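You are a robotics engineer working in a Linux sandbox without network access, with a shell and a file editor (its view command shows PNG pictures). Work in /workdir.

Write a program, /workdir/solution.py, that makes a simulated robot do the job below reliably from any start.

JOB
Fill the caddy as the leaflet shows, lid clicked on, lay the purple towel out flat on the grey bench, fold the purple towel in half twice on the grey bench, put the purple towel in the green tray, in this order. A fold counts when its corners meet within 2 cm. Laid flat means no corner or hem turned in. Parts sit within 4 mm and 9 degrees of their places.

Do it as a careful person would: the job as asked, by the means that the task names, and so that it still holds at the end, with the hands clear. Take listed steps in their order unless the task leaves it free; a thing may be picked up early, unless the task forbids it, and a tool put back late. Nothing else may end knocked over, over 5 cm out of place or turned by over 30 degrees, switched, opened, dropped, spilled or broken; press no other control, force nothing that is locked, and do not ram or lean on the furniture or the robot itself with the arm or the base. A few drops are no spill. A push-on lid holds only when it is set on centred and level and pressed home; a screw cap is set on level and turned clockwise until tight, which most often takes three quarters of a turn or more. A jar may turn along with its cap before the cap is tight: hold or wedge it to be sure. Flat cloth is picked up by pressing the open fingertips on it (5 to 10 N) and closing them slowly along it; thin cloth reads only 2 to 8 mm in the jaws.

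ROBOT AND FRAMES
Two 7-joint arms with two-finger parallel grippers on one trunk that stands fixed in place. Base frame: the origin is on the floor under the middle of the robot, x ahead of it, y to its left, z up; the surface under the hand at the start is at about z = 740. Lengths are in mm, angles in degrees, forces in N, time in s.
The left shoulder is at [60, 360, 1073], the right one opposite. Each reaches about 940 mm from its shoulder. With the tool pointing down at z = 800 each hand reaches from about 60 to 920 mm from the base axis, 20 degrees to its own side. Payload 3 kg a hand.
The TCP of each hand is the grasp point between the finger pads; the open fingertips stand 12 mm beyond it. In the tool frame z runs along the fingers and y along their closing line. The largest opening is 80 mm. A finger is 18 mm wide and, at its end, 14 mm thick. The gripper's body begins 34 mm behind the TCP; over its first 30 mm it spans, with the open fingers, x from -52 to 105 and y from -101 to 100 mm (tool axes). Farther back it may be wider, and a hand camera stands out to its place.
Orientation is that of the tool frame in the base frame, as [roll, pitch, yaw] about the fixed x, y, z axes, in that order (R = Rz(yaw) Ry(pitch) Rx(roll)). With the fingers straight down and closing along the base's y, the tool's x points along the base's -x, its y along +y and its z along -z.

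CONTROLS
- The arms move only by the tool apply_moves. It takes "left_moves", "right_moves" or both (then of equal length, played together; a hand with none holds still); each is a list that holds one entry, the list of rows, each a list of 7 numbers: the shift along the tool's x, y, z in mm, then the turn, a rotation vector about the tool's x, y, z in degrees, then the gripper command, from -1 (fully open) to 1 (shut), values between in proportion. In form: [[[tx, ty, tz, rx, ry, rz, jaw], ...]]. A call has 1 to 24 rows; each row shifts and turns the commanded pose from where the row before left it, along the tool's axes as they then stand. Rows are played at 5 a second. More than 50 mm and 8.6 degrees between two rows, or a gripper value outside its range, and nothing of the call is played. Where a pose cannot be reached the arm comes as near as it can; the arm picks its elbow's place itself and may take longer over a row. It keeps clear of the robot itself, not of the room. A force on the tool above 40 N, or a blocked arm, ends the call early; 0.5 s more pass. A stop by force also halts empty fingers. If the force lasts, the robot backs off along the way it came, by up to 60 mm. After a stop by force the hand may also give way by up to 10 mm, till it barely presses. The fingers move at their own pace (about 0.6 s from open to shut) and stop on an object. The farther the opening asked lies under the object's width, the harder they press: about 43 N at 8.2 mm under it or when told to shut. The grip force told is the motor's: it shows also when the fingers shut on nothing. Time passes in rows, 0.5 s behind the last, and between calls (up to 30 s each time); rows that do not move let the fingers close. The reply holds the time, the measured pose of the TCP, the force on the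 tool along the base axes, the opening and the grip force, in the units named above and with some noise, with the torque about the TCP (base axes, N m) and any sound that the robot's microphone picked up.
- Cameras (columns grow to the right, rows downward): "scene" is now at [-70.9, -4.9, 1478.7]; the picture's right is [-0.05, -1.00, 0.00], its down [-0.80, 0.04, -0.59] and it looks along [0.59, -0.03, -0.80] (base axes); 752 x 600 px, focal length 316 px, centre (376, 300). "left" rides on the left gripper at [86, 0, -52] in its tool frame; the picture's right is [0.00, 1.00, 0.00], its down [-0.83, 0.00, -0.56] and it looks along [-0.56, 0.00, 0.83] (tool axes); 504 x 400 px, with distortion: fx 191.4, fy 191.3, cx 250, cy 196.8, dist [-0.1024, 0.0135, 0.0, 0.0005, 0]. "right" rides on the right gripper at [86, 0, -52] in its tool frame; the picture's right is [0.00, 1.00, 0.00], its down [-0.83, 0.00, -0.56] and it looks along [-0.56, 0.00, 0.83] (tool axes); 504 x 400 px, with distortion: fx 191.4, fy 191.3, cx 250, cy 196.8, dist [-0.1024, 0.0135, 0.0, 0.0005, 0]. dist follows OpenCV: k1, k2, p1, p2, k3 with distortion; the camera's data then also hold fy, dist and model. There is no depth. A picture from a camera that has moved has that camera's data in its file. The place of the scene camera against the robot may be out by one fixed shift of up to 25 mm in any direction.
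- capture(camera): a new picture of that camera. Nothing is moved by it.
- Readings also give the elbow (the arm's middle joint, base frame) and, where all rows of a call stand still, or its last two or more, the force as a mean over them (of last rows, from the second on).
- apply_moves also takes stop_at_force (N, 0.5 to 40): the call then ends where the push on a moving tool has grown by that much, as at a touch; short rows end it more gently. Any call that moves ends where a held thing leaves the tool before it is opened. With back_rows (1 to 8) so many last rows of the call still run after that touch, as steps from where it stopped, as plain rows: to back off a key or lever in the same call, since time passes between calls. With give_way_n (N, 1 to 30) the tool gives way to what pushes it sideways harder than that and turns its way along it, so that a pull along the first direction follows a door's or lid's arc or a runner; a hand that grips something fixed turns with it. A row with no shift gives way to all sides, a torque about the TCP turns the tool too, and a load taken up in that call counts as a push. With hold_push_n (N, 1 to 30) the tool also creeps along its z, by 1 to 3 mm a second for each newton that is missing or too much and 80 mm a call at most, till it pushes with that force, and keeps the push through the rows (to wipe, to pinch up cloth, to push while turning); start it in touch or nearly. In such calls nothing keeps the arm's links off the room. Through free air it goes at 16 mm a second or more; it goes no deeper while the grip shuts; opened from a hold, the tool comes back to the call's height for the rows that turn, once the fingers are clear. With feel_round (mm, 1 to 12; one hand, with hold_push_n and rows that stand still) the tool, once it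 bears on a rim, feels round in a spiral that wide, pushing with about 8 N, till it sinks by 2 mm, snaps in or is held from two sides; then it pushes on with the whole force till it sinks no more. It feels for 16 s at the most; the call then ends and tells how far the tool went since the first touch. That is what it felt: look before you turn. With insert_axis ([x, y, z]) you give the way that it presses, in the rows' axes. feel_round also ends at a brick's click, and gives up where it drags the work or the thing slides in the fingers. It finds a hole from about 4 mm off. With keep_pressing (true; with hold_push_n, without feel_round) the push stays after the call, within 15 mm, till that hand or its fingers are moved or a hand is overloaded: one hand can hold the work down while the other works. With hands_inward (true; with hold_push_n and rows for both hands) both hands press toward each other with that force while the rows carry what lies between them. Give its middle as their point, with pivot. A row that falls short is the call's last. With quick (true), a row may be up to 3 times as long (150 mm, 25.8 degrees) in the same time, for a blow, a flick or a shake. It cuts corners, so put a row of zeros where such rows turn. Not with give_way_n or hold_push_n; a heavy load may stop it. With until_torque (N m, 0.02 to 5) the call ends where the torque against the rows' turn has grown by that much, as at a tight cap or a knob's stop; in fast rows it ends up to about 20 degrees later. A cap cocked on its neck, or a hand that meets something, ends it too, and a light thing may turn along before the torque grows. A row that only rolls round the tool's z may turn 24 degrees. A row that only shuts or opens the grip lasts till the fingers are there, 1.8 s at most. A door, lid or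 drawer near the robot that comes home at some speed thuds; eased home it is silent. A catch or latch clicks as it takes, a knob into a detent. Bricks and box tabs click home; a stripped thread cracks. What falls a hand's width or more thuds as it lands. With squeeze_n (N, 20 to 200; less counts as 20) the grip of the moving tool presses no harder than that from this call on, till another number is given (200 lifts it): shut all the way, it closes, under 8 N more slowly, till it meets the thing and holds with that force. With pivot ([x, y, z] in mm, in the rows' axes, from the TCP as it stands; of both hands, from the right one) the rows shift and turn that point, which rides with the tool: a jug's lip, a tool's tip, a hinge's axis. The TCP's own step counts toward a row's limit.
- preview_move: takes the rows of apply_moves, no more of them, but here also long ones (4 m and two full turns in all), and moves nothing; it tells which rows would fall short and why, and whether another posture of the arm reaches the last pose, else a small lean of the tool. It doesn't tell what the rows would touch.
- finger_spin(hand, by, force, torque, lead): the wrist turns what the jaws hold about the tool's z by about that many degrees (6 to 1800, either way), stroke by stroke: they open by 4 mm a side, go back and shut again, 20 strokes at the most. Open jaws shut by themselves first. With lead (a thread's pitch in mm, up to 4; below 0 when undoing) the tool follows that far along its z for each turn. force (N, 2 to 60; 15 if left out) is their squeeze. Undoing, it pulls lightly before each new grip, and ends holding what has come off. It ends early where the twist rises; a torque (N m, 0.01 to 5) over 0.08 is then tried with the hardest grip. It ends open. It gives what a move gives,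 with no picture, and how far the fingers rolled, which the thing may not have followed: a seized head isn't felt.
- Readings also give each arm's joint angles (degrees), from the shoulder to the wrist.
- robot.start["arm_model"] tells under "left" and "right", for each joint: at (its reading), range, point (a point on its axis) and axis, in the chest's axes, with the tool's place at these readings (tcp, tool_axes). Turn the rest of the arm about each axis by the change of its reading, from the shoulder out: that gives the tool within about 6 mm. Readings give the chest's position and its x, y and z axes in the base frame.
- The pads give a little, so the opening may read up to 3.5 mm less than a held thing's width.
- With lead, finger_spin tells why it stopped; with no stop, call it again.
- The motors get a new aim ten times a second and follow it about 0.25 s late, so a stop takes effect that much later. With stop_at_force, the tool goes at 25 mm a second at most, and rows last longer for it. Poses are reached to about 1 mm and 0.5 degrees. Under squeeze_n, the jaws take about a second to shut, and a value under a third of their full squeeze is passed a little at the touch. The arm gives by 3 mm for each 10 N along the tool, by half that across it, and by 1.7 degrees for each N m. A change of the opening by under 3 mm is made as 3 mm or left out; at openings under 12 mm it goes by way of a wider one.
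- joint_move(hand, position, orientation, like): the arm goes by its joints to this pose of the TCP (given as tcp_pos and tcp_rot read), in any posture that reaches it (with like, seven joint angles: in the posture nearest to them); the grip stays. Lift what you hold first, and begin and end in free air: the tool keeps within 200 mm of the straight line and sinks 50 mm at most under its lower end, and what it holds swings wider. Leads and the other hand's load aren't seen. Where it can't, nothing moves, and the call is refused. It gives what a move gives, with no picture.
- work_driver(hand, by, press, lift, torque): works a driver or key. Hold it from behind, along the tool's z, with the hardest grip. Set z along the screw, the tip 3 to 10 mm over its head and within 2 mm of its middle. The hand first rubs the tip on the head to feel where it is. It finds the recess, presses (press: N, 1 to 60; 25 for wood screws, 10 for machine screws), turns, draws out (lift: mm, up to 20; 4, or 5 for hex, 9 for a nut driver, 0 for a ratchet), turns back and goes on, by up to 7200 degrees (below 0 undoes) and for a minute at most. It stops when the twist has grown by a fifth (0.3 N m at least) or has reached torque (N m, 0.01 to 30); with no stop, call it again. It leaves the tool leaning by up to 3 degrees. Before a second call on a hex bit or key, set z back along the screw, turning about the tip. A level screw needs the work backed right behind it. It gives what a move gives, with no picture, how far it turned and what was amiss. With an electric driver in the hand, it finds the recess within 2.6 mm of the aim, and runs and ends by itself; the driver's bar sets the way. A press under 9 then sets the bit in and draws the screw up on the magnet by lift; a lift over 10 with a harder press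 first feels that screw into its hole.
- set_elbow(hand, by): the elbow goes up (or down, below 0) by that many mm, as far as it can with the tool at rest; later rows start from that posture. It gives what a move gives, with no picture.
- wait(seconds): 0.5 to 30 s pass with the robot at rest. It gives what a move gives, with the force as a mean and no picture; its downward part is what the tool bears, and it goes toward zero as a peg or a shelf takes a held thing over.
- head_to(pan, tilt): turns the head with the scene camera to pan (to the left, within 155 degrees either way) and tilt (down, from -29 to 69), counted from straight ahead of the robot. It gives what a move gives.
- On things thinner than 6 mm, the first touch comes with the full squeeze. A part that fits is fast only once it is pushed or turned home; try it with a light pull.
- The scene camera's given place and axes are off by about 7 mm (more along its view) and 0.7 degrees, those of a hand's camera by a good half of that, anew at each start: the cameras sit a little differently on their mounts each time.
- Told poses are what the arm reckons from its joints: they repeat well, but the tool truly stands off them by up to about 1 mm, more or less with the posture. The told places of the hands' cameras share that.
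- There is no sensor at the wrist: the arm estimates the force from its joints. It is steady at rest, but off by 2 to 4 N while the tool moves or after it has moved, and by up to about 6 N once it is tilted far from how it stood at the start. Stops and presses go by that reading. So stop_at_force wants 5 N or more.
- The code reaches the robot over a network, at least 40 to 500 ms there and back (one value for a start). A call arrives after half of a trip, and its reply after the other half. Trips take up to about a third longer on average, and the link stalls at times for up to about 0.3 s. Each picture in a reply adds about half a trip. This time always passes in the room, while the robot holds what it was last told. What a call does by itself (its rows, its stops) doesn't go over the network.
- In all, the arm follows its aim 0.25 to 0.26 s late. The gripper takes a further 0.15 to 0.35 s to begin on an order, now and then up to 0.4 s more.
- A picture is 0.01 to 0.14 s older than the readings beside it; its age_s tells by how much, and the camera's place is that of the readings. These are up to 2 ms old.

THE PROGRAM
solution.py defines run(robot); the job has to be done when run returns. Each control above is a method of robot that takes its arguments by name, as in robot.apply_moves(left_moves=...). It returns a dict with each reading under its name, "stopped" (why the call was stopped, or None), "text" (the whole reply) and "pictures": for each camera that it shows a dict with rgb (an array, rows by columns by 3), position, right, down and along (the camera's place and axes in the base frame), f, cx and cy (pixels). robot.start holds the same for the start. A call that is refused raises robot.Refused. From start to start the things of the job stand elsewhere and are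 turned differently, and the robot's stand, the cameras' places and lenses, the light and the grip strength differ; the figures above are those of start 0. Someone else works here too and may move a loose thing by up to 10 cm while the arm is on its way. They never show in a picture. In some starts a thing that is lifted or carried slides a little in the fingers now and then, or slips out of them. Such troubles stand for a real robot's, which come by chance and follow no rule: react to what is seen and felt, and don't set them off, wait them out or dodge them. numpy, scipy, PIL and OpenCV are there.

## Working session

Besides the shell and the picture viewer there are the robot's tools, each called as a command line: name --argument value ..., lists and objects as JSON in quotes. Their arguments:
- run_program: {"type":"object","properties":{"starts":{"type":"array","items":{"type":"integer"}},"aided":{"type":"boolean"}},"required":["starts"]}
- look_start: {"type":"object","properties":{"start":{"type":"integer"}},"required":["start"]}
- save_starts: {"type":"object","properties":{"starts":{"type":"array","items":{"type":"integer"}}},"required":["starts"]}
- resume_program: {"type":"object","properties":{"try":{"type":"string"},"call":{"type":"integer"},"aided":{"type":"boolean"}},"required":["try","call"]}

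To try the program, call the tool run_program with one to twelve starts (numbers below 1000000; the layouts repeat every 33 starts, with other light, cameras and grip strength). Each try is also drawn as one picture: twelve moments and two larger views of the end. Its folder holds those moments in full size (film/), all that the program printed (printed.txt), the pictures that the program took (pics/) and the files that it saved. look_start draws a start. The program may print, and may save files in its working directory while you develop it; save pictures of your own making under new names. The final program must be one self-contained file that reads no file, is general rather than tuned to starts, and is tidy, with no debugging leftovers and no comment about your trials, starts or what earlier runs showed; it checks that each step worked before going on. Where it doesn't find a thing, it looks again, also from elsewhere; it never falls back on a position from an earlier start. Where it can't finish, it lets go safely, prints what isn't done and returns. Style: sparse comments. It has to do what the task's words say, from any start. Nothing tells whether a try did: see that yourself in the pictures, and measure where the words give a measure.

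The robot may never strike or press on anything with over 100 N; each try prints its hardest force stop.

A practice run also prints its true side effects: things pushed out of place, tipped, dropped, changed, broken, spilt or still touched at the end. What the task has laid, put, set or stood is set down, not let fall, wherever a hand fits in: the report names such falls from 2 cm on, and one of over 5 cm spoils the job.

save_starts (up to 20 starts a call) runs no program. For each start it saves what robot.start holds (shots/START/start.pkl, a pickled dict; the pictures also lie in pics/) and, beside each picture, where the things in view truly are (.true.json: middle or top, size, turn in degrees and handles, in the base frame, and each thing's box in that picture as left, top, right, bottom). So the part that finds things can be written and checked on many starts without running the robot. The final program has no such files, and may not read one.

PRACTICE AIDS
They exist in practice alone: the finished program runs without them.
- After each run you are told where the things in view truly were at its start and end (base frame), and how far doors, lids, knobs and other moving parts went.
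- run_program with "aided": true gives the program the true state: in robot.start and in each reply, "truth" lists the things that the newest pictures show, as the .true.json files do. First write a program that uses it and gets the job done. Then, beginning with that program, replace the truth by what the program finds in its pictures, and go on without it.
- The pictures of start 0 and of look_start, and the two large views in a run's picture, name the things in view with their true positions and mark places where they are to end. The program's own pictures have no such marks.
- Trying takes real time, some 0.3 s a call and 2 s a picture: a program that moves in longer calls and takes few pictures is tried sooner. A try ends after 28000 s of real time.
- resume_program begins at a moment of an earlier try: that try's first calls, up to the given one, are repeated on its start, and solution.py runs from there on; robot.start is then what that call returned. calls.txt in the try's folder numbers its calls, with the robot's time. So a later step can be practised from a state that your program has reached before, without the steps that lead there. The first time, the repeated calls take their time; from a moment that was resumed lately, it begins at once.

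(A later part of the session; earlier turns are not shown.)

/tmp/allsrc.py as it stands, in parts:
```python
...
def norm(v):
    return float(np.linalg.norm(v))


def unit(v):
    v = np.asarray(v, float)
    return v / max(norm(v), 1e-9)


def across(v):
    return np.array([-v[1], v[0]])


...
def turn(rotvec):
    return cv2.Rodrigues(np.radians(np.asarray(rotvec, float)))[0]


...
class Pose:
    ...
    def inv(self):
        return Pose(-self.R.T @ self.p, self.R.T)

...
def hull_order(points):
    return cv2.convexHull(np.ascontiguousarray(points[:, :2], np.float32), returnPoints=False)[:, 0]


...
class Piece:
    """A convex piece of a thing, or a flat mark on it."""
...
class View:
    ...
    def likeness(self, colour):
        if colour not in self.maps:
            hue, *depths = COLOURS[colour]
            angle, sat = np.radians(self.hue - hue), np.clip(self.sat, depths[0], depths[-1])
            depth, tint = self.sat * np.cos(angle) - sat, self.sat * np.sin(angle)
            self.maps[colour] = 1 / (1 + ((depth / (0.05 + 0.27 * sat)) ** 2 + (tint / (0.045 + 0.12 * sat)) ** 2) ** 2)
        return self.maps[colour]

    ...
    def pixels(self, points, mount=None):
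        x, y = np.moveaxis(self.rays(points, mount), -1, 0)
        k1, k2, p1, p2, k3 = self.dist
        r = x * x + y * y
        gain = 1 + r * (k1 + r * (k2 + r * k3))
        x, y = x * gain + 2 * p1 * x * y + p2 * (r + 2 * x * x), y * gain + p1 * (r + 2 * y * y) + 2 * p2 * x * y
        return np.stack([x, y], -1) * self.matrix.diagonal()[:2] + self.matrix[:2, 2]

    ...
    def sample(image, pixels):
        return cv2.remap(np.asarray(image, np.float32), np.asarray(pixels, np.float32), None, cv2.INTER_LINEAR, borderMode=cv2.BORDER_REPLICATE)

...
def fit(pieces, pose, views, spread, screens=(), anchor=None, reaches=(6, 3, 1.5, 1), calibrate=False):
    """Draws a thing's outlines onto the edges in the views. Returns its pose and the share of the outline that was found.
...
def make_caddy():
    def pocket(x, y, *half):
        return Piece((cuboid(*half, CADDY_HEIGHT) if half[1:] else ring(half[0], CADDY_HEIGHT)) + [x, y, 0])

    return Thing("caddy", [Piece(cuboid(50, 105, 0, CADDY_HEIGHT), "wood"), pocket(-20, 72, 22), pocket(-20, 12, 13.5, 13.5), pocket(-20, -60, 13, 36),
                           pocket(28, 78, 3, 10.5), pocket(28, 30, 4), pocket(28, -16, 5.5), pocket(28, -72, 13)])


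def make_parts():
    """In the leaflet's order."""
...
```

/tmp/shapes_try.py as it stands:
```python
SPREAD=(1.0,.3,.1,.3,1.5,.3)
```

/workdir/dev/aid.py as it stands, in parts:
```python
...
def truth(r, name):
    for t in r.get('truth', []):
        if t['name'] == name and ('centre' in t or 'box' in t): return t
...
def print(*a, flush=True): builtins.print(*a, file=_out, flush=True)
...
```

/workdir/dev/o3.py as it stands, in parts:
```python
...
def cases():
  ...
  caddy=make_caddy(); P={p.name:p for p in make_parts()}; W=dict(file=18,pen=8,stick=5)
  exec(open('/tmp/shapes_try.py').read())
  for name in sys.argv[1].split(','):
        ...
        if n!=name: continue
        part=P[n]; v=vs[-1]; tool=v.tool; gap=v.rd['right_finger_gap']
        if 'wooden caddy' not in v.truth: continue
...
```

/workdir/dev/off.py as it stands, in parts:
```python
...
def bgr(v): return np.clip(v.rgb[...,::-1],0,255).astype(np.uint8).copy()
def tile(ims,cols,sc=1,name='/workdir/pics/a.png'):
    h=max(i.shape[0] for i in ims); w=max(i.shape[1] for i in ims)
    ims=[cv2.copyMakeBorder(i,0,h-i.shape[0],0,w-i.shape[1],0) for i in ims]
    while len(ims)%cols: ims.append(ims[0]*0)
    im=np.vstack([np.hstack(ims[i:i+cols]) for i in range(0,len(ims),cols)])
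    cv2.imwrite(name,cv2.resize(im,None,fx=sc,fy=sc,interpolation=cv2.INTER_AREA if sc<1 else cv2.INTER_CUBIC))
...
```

View /workdir/pics/a.png

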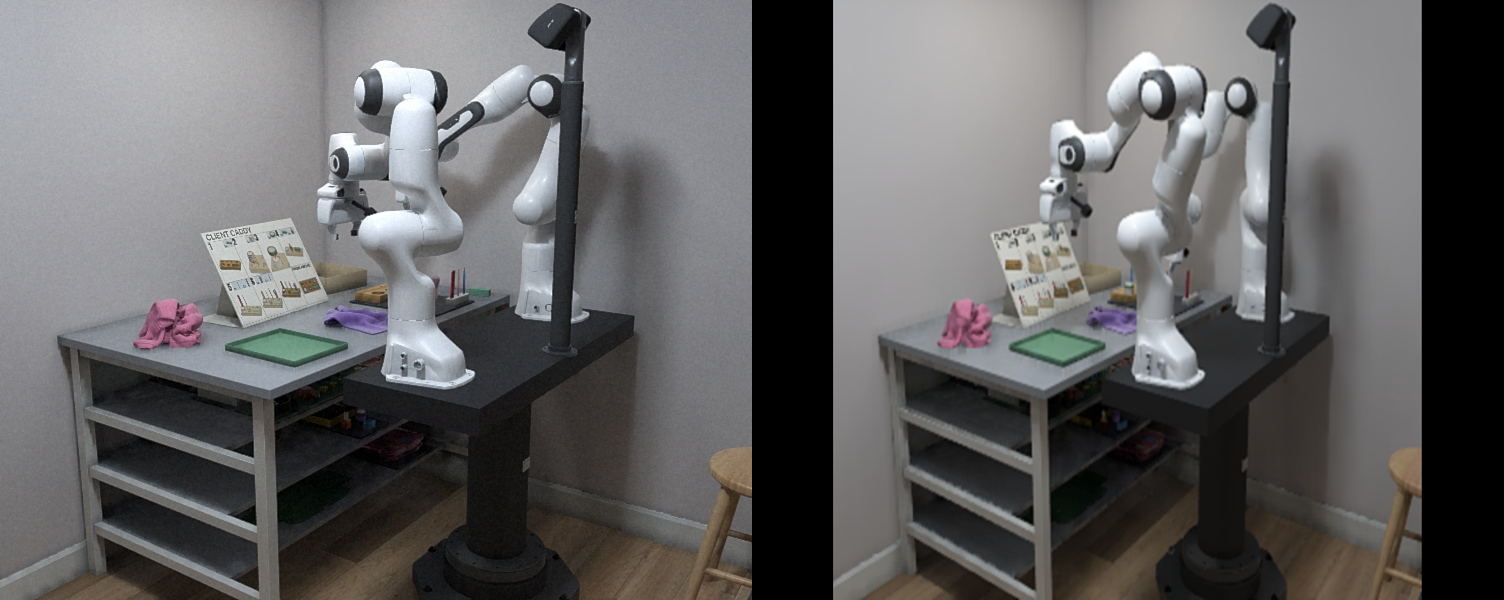

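```bash
cd /workdir/dev; cat > o4.py <<'E'
from o3 import *
caddy=make_caddy(); P={p.name:p for p in make_parts()}; W=dict(file=18,pen=8,stick=5)
exec(open('/tmp/shapes_try.py').read())
rows=[[],[]]
for d,n,vs,pick,tries in cases():
    if n!=sys.argv[1] or len(vs)<2: continue
    part=P[n]; v=vs[-1]; tool=v.tool; gap=v.rd['right_finger_gap']; held=tool.inv()*Pose(tool.p-[0,0,pick[2]-750])
    for r,u in zip(rows,vs):
        squash=[1,min(1,(gap+1)/W[n]),1]
        pieces=[Piece(held.inv()(held(pc.points)*squash),pc.colour) for pc in part.pieces]
        pose,score=fit(pieces,u.tool*held,[u],SPREAD,(),u.tool,(5,2.5,1.2,1))
        S=5; im=cv2.resize(np.clip(bgr(u)*1.3,0,255).astype(np.uint8),None,fx=S,fy=S,interpolation=cv2.INTER_CUBIC)
        px=(u.pixels(pose(pieces[0].points))+.5)*S-.5; cv2.polylines(im,[px[hull_order(px)].astype(np.int32)],True,(0,255,0),1)
        c=(u.pixels(pose([[0,0,0.]]))[0]*S).astype(int); im=im[c[1]-130:c[1]+200,c[0]-70:c[0]+70].copy(); cv2.putText(im,d[1:].replace('_start',' '),(2,14),0,.5,(0,255,255),1); r.append(im)
tile(rows[0]+rows[1],len(rows[0]))
E
python3 o4.py file
```

```text
(no output)
```

View /workdir/pics/a.png

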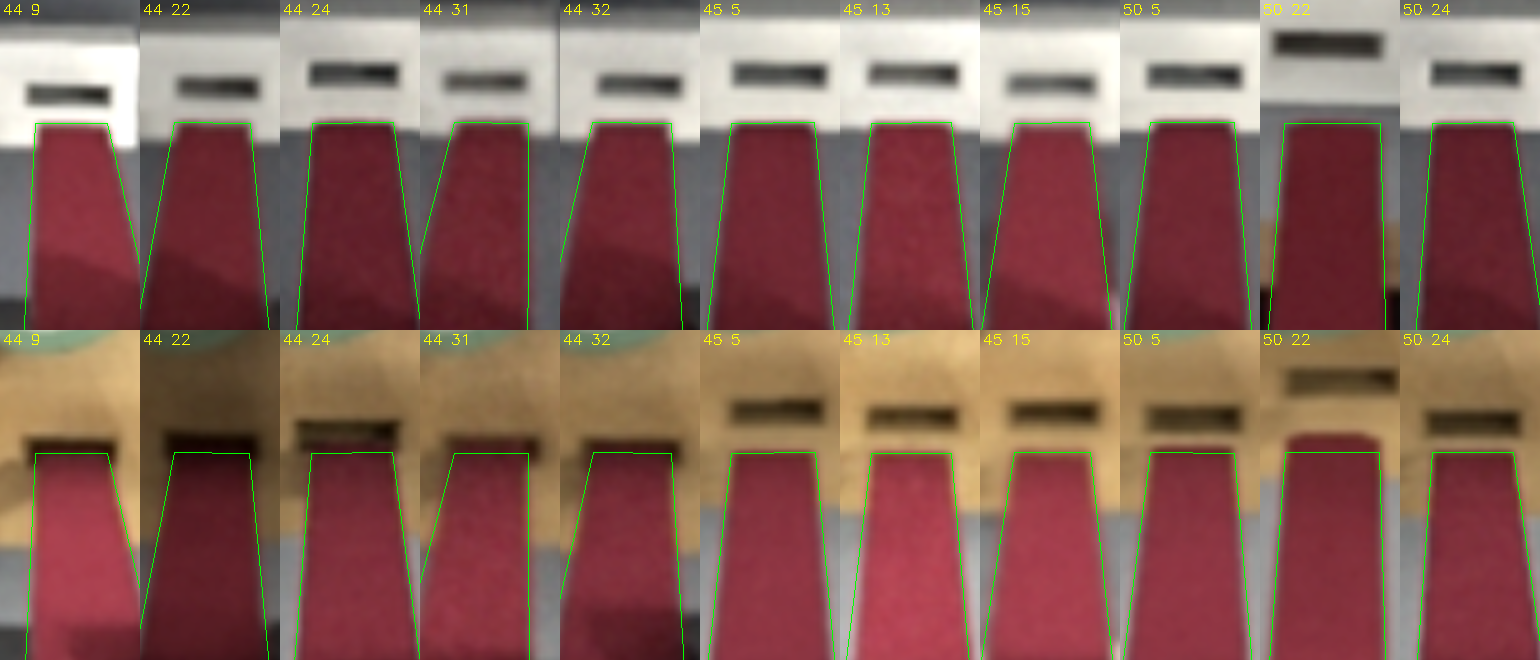

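```bash
cd /workdir/dev; cat > o5.py <<'E'
from o3 import *
caddy=make_caddy(); P={p.name:p for p in make_parts()}; W=dict(file=18,pen=8,stick=5); RF=dict(file=2,pen=1.5,stick=.8)
def foot_swing(part,held,view,k=10):
    angles=np.arange(-9,9.01,.25); tool=view.tool
    feet=np.array([turn([0,a,0])@held.p for a in angles])
    pts=tool(feet[:,None]+[RF[part.name],0,0]+np.linspace(-.2,.2,3)[:,None]*[0,W[part.name],0])
    px=view.pixels(pts)
    col=np.log(view.sample(view.rgb,px).mean(1)+12); like=view.sample(view.likeness(part.pieces[0].colour),px).mean(1)
    # angle grows towards the camera: beyond the end
    own=np.log(view.sample(view.rgb,view.pixels(tool(held(np.c_[np.zeros((8,2)),np.linspace(14,28,8)])))[None])[0].mean(0)+12)
    d=col-own; d-=.6*d.mean(1,keepdims=True); unlike=np.minimum(np.linalg.norm(d,axis=1)/.35,1)
    cost=np.cumsum(unlike-.5); i=cost.argmin()
    slope=np.linalg.norm(np.gradient(ndimage.gaussian_filter1d(np.exp(col),1.5,axis=0),axis=0),axis=1)*np.exp(-((np.arange(len(angles))-i)/7.)**2)
    j=slope.argmax()
    return angles[i],angles[j],unlike
for name in sys.argv[1].split(','):
    res=[]
    for d,n,vs,pick,tries in cases():
        if n!=name: continue
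        part=P[n]; v=vs[-1]; tool=v.tool; gap=v.rd['right_finger_gap']
        if 'wooden caddy' not in v.truth: continue
        held=tool.inv()*Pose(tool.p-[0,0,pick[2]-750])
        C,sc=fit(caddy.pieces,Pose([*v.truth['wooden caddy']['centre'][:2],748]),[v],(3,3,.5,.2,.2,2),[(pc,tool*held) for pc in part.pieces],reaches=(5,2.5,1.2,1))
        hole=C(part.seat+[0,0,24]); est=[]
        for u in vs:
            squash=[1,min(1,(gap+1)/W[n]),1]
            pieces=[Piece(held.inv()(held(pc.points)*squash),pc.colour) for pc in part.pieces]
            pose,score=fit(pieces,u.tool*held,[u],(.05,.5,.05,.7,.05,.3),(),u.tool,(5,2.5,1.2,1)); h=u.tool.inv()*pose
            a,b,un=foot_swing(part,h,u); est.append([turn([0,x,0])@h.p for x in (a,b)])
        ax=tool.R[:2,1]; ax=np.array([across(unit(ax)),unit(ax)])*[[np.sign(across(unit(ax))@tool.R[:2,0])],[1]]
        off=lambda t,foot:(ax@(Pose(t,tool.R)(foot)-hole)[:2])
        ok=tries[-1][2]<tries[0][2]-15 or len(tries)==1
        row=[off(tries[-1 if ok else 0],f)[0] for f in (held.p,est[0][0],est[0][1],est[1][0],est[1][1])]
        print(d,'pitch %3.0f'%np.degrees(np.arctan2(tool.R[2,0],-tool.R[2,2])),'OK' if ok else 'no',np.array(row),'fails rel',[round(off(t,held.p)[0]-off(tries[-1],held.p)[0],1) for t in tries[:-1][:3]], 'y',np.array([off(tries[-1],e[1])[1] for e in est]))
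        if ok and len(tries)<8: res.append(row)
    print(name,np.mean(res,0),np.std(res,0))
E
python3 o5.py file,pen,stick; python3 o4.py pen
```

```text
044_start9 pitch  24 OK [-1.7 -3.1 -1.7 -5.  -5. ] fails rel [] y [0.2 0. ]
044_start22 pitch  23 OK [-2.4 -5.2 -3.8 -8.  -8. ] fails rel [np.float64(3.7), np.float64(1.4), np.float64(5.1)] y [-0.1 -0. ]
044_start24 pitch  13 OK [-0.6 -1.9 -1.  -3.9 -3.5] fails rel [np.float64(1.5)] y [-0.3 -0.2]
044_start31 pitch  23 OK [-1.4 -3.3 -1.9 -4.7 -5.6] fails rel [np.float64(2.2)] y [ 0.9 -0.6]
044_start32 pitch  23 OK [ 1.7 -0.4  0.8 -1.3 -0.4] fails rel [] y [0.1 0. ]
045_start5 pitch  13 OK [2.4 0.3 1.6 1.2 2. ] fails rel [] y [0.9 0.6]
045_start13 pitch  14 OK [-0.4 -1.2  0.1 -0.8  0.5] fails rel [np.float64(0.7), np.float64(2.1)] y [-0.1  0.3]
045_start15 pitch  23 OK [-0.1 -2.4 -1.  -2.  -0.6] fails rel [] y [-0.1 -0.1]
050_start5 pitch  13 OK [-0.6 -1.   0.2 -0.6  0.6] fails rel [np.float64(2.4)] y [-0.2 -0.4]
050_start22 pitch -15 no [ 1.6 -0.1  1.2  1.6  3.3] fails rel [np.float64(-3.7), np.float64(-2.8), np.float64(-4.5)] y [2.9 1.9]
050_start24 pitch  13 OK [ 0.4 -1.7 -0.5 -1.3 -0. ] fails rel [] y [-0.2 -0.5]
file [-0.3 -2.  -0.7 -2.6 -2. ] [1.4 1.5 1.5 2.6 3.1]
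044_start9 pitch  12 OK [ 0.3 -6.3 -5.9 -8.1 -8.1] fails rel [] y [ 1.1 -0.1]
044_start22 pitch  12 OK [ 3.2 -3.   0.3 -3.4 -1.2] fails rel [] y [1.2 1.9]
044_start24 pitch  21 no [-0.1 -3.1 -0.9 -5.  -3.8] fails rel [np.float64(-1.0), np.float64(-2.9), np.float64(-0.7)] y [-0.8 -1.8]
044_start31 pitch  22 OK [ 2.7 -1.   0.5 -3.2 -1. ] fails rel [] y [3.1 1.6]
044_start32 pitch  13 OK [ 0.4 -6.6 -5.5 -6.2 -6.6] fails rel [] y [ 1.  -1.9]
045_start5 pitch  23 OK [ 3.1 -0.6 -1.  -0.3  1.6] fails rel [] y [0.8 1.7]
045_start13 pitch  13 OK [ 1.  -5.6 -5.6 -6.3 -6. ] fails rel [] y [ 0.5 -2. ]
045_start15 pitch  13 OK [ 1.  -6.3 -6.7 -7.1 -6.7] fails rel [] y [-0.  -0.8]
050_start5 pitch  12 OK [ 2.  -5.  -4.6 -4.2 -5.3] fails rel [] y [ 0.7 -0.4]
050_start22 pitch -16 OK [ 0.7 -4.8 -2.3 -5.9 -3.7] fails rel [] y [-0.3 -0.7]
050_start24 pitch  22 OK [ 1.5 -2.2 -2.5 -2.9 -0.3] fails rel [np.float64(1.5)] y [ 0.7 -0.6]
pen [ 1.6 -4.1 -3.3 -4.8 -3.7] [1.  2.1 2.5 2.3 3.1]
044_start9 pitch -30 OK [ -1.  -10.8 -11.3   0.8   0.4] fails rel [] y [-0.2  0.7]
044_start13 pitch -30 OK [ 0.4 -2.9 -1.5 -1.5 -0.5] fails rel [] y [0. 1.]
044_start22 pitch -30 OK [-0.  -5.6 -3.7 -1.  -0.5] fails rel [] y [ 0.4 -0. ]
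044_start24 pitch -30 OK [-0.7 -2.1 -1.2  2.5  3. ] fails rel [] y [-0.  -0.2]
044_start31 pitch  23 OK [ 0.1 -1.8 -1.3 -1.8 -0.8] fails rel [] y [ 0.  -0.3]
044_start32 pitch -15 OK [ 0.3 -4.7 -3.1  1.1  1.5] fails rel [] y [0.4 1.9]
045_start5 pitch  23 OK [ 0.2 -0.8  0.2 -0.8 -0.3] fails rel [] y [0.3 1.7]
045_start13 pitch -30 OK [ 0.1 -3.2 -1.3  0.6  1.1] fails rel [] y [-0.8 -0.4]
045_start15 pitch -29 OK [ 0.  -3.3 -1.9 -0.5  0.5] fails rel [] y [0.4 1.2]
050_start5 pitch -30 OK [ 0.3 -3.5 -1.6 -1.1 -0.2] fails rel [] y [0.9 0.1]
050_start22 pitch -30 OK [ 0.4 -3.3 -1.4 -0.   0.9] fails rel [] y [-0.6 -0.3]
stick [-0.  -3.8 -2.6 -0.1  0.5] [0.4 2.5 2.9 1.2 1.1]
```

View /workdir/pics/a.png

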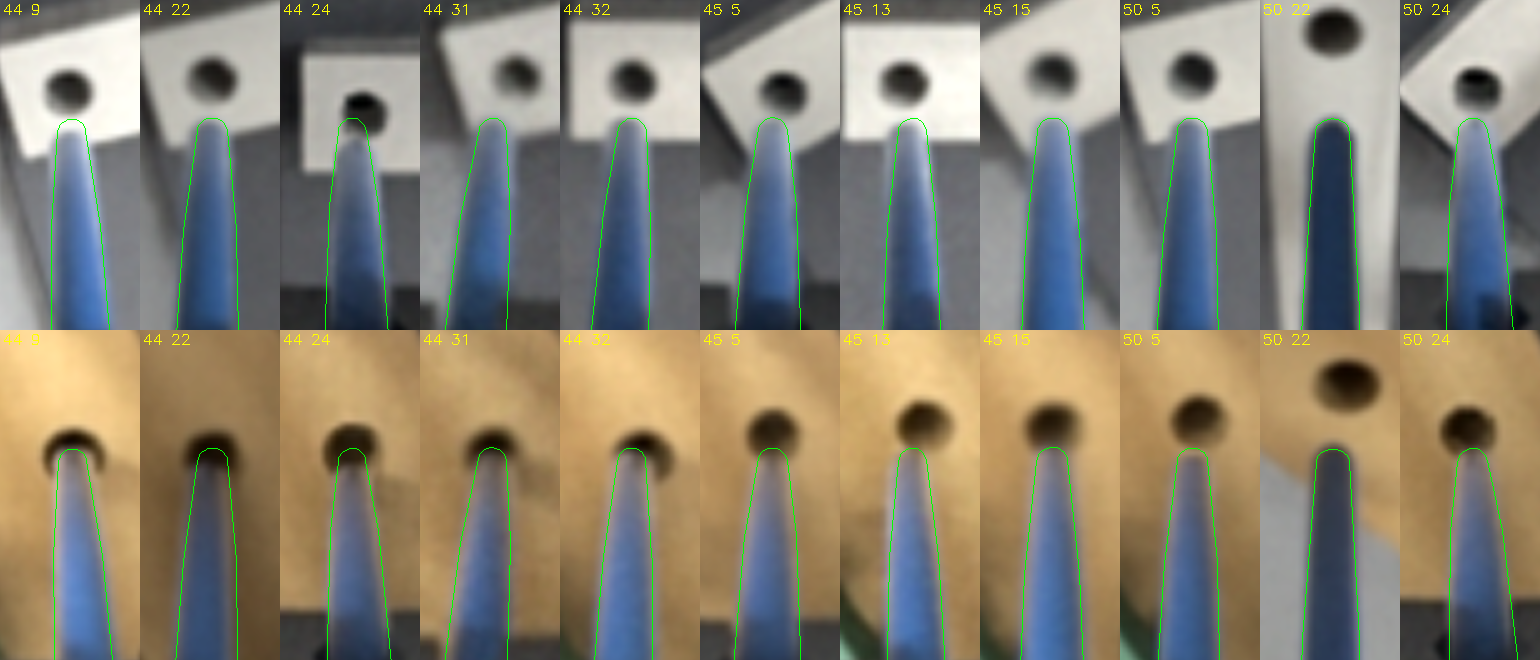

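```bash
cd /workdir; ls; wc -l src/*.py; cat src/10_core.py src/20_rig.py
```

```text
__pycache__
dev
mk.sh
pics
r.sh
res.sh
runs
shots
solution.py
src
start0
sum.py
tab.py
truth.pkl
  223 src/10_core.py
  104 src/20_rig.py
  202 src/30_view.py
  180 src/40_room.py
   57 src/45_search.py
   75 src/50_parts.py
  497 src/60_filling.py
  325 src/70_towel.py
   28 src/80_job.py
 1691 total
"""Fills the manicure caddy, then spreads, folds and puts away the purple towel. Lengths in mm, angles in degrees."""
import functools
import itertools

import cv2
import numpy as np
from scipy import ndimage
from scipy.spatial import ConvexHull
from scipy.spatial.transform import Rotation

BENCH = 740.0
UP = np.array([0.0, 0.0, 1.0])
TIP = 12.0


class Trouble(Exception):
    """A step cannot be finished."""


class Slip(Exception):
    """What was to be held is not in the fingers."""


def say(*words):
    print(*words, flush=True)


# ---------------------------------------------------------------- geometry

def vec(*parts):
    return np.concatenate(parts, axis=None).astype(float)


def norm(v):
    return float(np.linalg.norm(v))


def unit(v):
    v = np.asarray(v, float)
    return v / max(norm(v), 1e-9)


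def across(v):
    return np.array([-v[1], v[0]])


def heading(v):
    return float(np.degrees(np.arctan2(v[1], v[0])))


def toward(angle):
    return np.array([np.cos(np.radians(angle)), np.sin(np.radians(angle))])


def wrap(angle, period=360.0):
    return (angle + period / 2) % period - period / 2


def turn(rotvec):
    return cv2.Rodrigues(np.radians(np.asarray(rotvec, float)))[0]


def turn_of(R):
    sine = np.array([R[2, 1] - R[1, 2], R[0, 2] - R[2, 0], R[1, 0] - R[0, 1]]) / 2
    cosine = (np.trace(R) - 1) / 2
    if cosine < -0.9:
        return Rotation.from_matrix(R).as_rotvec(degrees=True)
    return np.degrees(np.arctan2(norm(sine), cosine)) * unit(sine)


def yawed(angle):
    return turn([0, 0, angle])


def down(yaw, pitch=0.0, roll=0.0):
    """Tool pointing down with its camera looking towards yaw; pitch lifts the camera's side."""
    return yawed(yaw) @ np.diag([-1.0, 1.0, -1.0]) @ turn([0, pitch, 0]) @ turn([roll, 0, 0])


class Pose:
    def __init__(self, p, R=None):
        self.p = np.array(p, float)
        self.R = np.eye(3) if R is None else np.array(R, float)

    def __mul__(self, other):
        return Pose(self.p + self.R @ other.p, self.R @ other.R)

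    def __call__(self, points):
        return np.asarray(points, float) @ self.R.T + self.p

    def inv(self):
        return Pose(-self.R.T @ self.p, self.R.T)

    def shifted(self, by):
        return Pose(self.p + by, self.R)

    def at_height(self, z):
        return Pose(vec(self.p[:2], z), self.R)

    def nudged(self, step):
        return Pose(self.p + step[:3], turn(step[3:]) @ self.R)

    def offset_to(self, other):
        return vec(other.p - self.p, turn_of(other.R @ self.R.T))

    def steps_to(self, other, n):
        whole = self.offset_to(other)
        return [self.nudged(whole * (i + 1) / n) for i in range(n)]

    def count_to(self, other, mm, degrees):
        whole = self.offset_to(other)
        return int(max(1, np.ceil(norm(whole[:3]) / mm), np.ceil(norm(whole[3:]) / degrees)))

    @property
    def tilt(self):
        return float(np.degrees(np.arccos(np.clip(self.R[2, 2], -1, 1))))


def ring(radius, z, count=32):
    angles = np.arange(count) * 2 * np.pi / count
    return np.c_[radius * np.cos(angles), radius * np.sin(angles), np.full(count, z)]


def lathe(*profile):
    return np.vstack([ring(radius, z) for z, radius in profile])


def cuboid(half_x, half_y, *levels):
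    return np.array([[x, y, z] for z in levels for x, y in ((half_x, half_y), (-half_x, half_y), (-half_x, -half_y), (half_x, -half_y))], float)


def lattice(*spans, step=7.0):
    axes = [np.linspace(low, high, int(np.ceil(abs(high - low) / step)) + 1) for low, high in spans]
    return np.stack(np.meshgrid(*axes), -1).reshape(-1, len(spans))


def hull_order(points):
    return cv2.convexHull(np.ascontiguousarray(points[:, :2], np.float32), returnPoints=False)[:, 0]


# ---------------------------------------------------------------- arms

class Chain:
    """Kinematics of one arm, for choosing postures and foreseeing where its elbow goes."""

    def __init__(self, model, chest):
        self.zero = np.array(model["at"], float)
        self.limits = np.array(model["range"], float)
        self.points = np.array(model["point"], float) + chest
        self.axes = np.array([unit(a) for a in model["axis"]])
        self.tool = Pose(np.array(model["tcp"]) + chest, Rotation.from_matrix(np.array(model["tool_axes"]).T).as_matrix())
        self.shoulder = self.points[0]
        self.side = np.sign(self.shoulder[1])

    def forward(self, q):
        R, t = np.eye(3), np.zeros(3)
        points, axes = np.empty((7, 3)), np.empty((7, 3))
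        for i in range(7):
            points[i], axes[i] = R @ self.points[i] + t, R @ self.axes[i]
            step = turn(axes[i] * (q[i] - self.zero[i]))
            R, t = step @ R, step @ (t - points[i]) + points[i]
        return Pose(t, R) * self.tool, points, axes

    def converge(self, q, goal, inward=None, rounds=2):
        """Smallest joint change to a pose; with inward, the elbow also stands that far in from the arm's plane."""
        q = np.array(q, float)
        side = vec(-self.side * across(unit(goal.p[:2] - self.shoulder[:2])), 0)
        for _ in range(rounds):
            tool, points, axes = self.forward(q)
            error = tool.offset_to(goal)
            jacobian = np.vstack([np.radians(np.cross(axes, tool.p - points).T), axes.T])
            if inward is not None:
                row = np.radians(np.cross(axes, points[3] - points) @ side) * (np.arange(7) < 3)
                jacobian = np.vstack([jacobian, row])
                error = vec(error, inward - (points[3] - self.shoulder) @ side)
            if norm(error) < 0.05:
                break
            step = jacobian.T @ np.linalg.solve(jacobian @ jacobian.T + 1e-3 * np.eye(len(error)), error)
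            q += step * min(1.0, 25 / np.abs(step).max())
        return q, norm(error)

    def posture(self, goal, inward):
        reach = goal.p[:2] - self.shoulder[:2]
        bearing = heading(reach)
        facing = heading(np.cross(goal.R[:, 1], UP))
        lean = np.clip((norm(reach) - 450) / 5, -30, 50)
        swing = np.degrees(np.arcsin(min(inward / 330, 1)))
        sense = np.sign(self.axes[0, 2])
        roll = (-self.side * -1 * (facing - bearing) + 209) % 360 - 209
        first = np.degrees(np.arctan2(swing, lean)) if swing else 0.0
        seeds = [[sense * bearing, lean, 0, 130, 0, 45, roll]]
        if swing:
            fold = wrap(first, 180)
            seeds.insert(0, [sense * bearing + fold, np.hypot(lean, swing) * (1 if abs(first) <= 90 else -1), -fold, 130, 0, 45, roll])
        found = []
        for seed in seeds:
            q, error = self.converge(seed, goal, inward, 14)
            q[6] = (q[6] + 225) % 360 - 225
            if error < 0.5 and self.slack(q) > 0:
                found.append(q)
        return max(found, key=self.slack) if found else None

    def slack(self, q):
        return float(np.minimum(q - self.limits[:, 0], self.limits[:, 1] - q).min())

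    def follow(self, q, poses):
        """The postures passed through on straight moves to these poses; None where that fails."""
        here, passed = self.forward(q)[0], [np.array(q, float)]
        for pose in poses:
            for step in here.steps_to(pose, here.count_to(pose, 40, 15)):
                q, error = self.converge(q, step, rounds=3)
                if error > 3:
                    return None
                passed.append(q)
            here = pose
        return passed

    def outermost(self, q):
        """The least y that the arm's links take up."""
        _, points, axes = self.forward(q)
        elbow = points[3, 1] - 75 * abs(axes[3, 1]) - 60
        wrist = points[4, 1] - 70 * abs(axes[5, 1]) - 55
        return min(elbow, wrist, points[6, 1] - 60)


class Hand:
    def __init__(self, rig, name):
        self.rig, self.name = rig, name
        self.chain = rig.chains[name]
        self.aim = self.pose
        self.opening = 80.0 if self.gap > 78 else self.gap if self.grip < 5 else 0.0
        self.mount, self.casts = np.zeros(6), []
        self.load = np.empty((0, 3))

    def reading(self, key):
        return np.array(self.rig.state[f"{self.name}_{key}"], float)

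    @property
    def pose(self):
        return Pose(self.reading("tcp_pos"), Rotation.from_euler("xyz", self.reading("tcp_rot"), degrees=True).as_matrix())

    @property
    def yaw(self):
        return heading(np.cross(self.aim.R[:, 1], UP))

    @property
    def gap(self):
        return float(self.reading("finger_gap"))

    @property
    def grip(self):
        return float(self.reading("grasp_force"))

    @property
    def force(self):
        return self.reading("wrist_force")

    @property
    def joints(self):
        return self.reading("joint angles")

    def move(self, *stations, **options):
        return self.rig.move({self: stations}, **options)

    def jaws(self, *openings, **options):
        return self.rig.move({self: [(self.aim, opening) for opening in openings]}, **options)

    def settle(self, goal, within=0.6):
        """Works off what friction in the joints leaves of a move."""
        for _ in range(4):
            error = self.pose.offset_to(goal)
            if norm(error[:2]) < within and abs(error[2]) < 2 * within and norm(error[3:]) < within:
                break
            self.move(self.aim.nudged(0.6 * error))

    def look(self):
        return View(self.rig.call("capture", camera=self.name)["pictures"][self.name], self, self.pose, self.gap)

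    def swing(self, goal, like):
        rotation = Rotation.from_matrix(goal.R).as_euler("xyz", degrees=True)
        try:
            reply = self.rig.call("joint_move", hand=self.name, position=goal.p.tolist(), orientation=rotation.tolist(), like=like.tolist())
        except self.rig.robot.Refused:
            return None
        self.aim = self.pose if reply["stopped"] else goal
        return reply


class Rig:
    def __init__(self, robot):
        self.robot, self.state = robot, robot.start
        chest = np.array(self.state["chest position"], float)
        self.chains = {name: Chain(self.state["arm_model"][name], chest) for name in ("left", "right")}
        self.left, self.right = Hand(self, "left"), Hand(self, "right")

    def call(self, control, **arguments):
        reply = getattr(self.robot, control)(**arguments)
        if "left_tcp_pos" in reply:
            self.state = reply
        return reply

    def move(self, ways, mm=45.0, degrees=8.0, **options):
        """Leads hands through stations in step; a station is a pose, or a pose and an opening."""
        plans = {hand: [(hand.aim, hand.opening)] for hand in ways}
        for stations in zip(*ways.values()):
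            goals = [s if isinstance(s, tuple) else (s, plans[hand][-1][1]) for hand, s in zip(ways, stations)]
            count = max(plans[hand][-1][0].count_to(goal[0], mm, degrees) for hand, goal in zip(ways, goals))
            for plan, (pose, opening) in zip(plans.values(), goals):
                plan += zip(plan[-1][0].steps_to(pose, count), np.linspace(plan[-1][1], opening, count + 1)[1:])
        heard = ""
        for first in range(0, len(plan) - 1, 24):
            rows = {}
            for hand, plan in plans.items():
                part = plan[first:first + 25]
                steps = [(before.inv() * after, opening) for (before, _), (after, opening) in zip(part, part[1:])]
                rows[f"{hand.name}_moves"] = [[vec(s.p, turn_of(s.R), np.clip(1 - opening / 40, -1, 1)).round(4).tolist() for s, opening in steps]]
                hand.aim, hand.opening = part[-1]
            reply = self.call("apply_moves", **rows, **options)
            heard += reply["text"]
            for hand in ways:
                if reply["stopped"]:
                    hand.aim = hand.pose
                elif "hold_push_n" in options:
                    hand.aim = Pose(hand.pose([0, 0, 0.3 * options["hold_push_n"]]), hand.aim.R)
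            if reply["stopped"]:
                break
        return dict(reply, text=heard)
```

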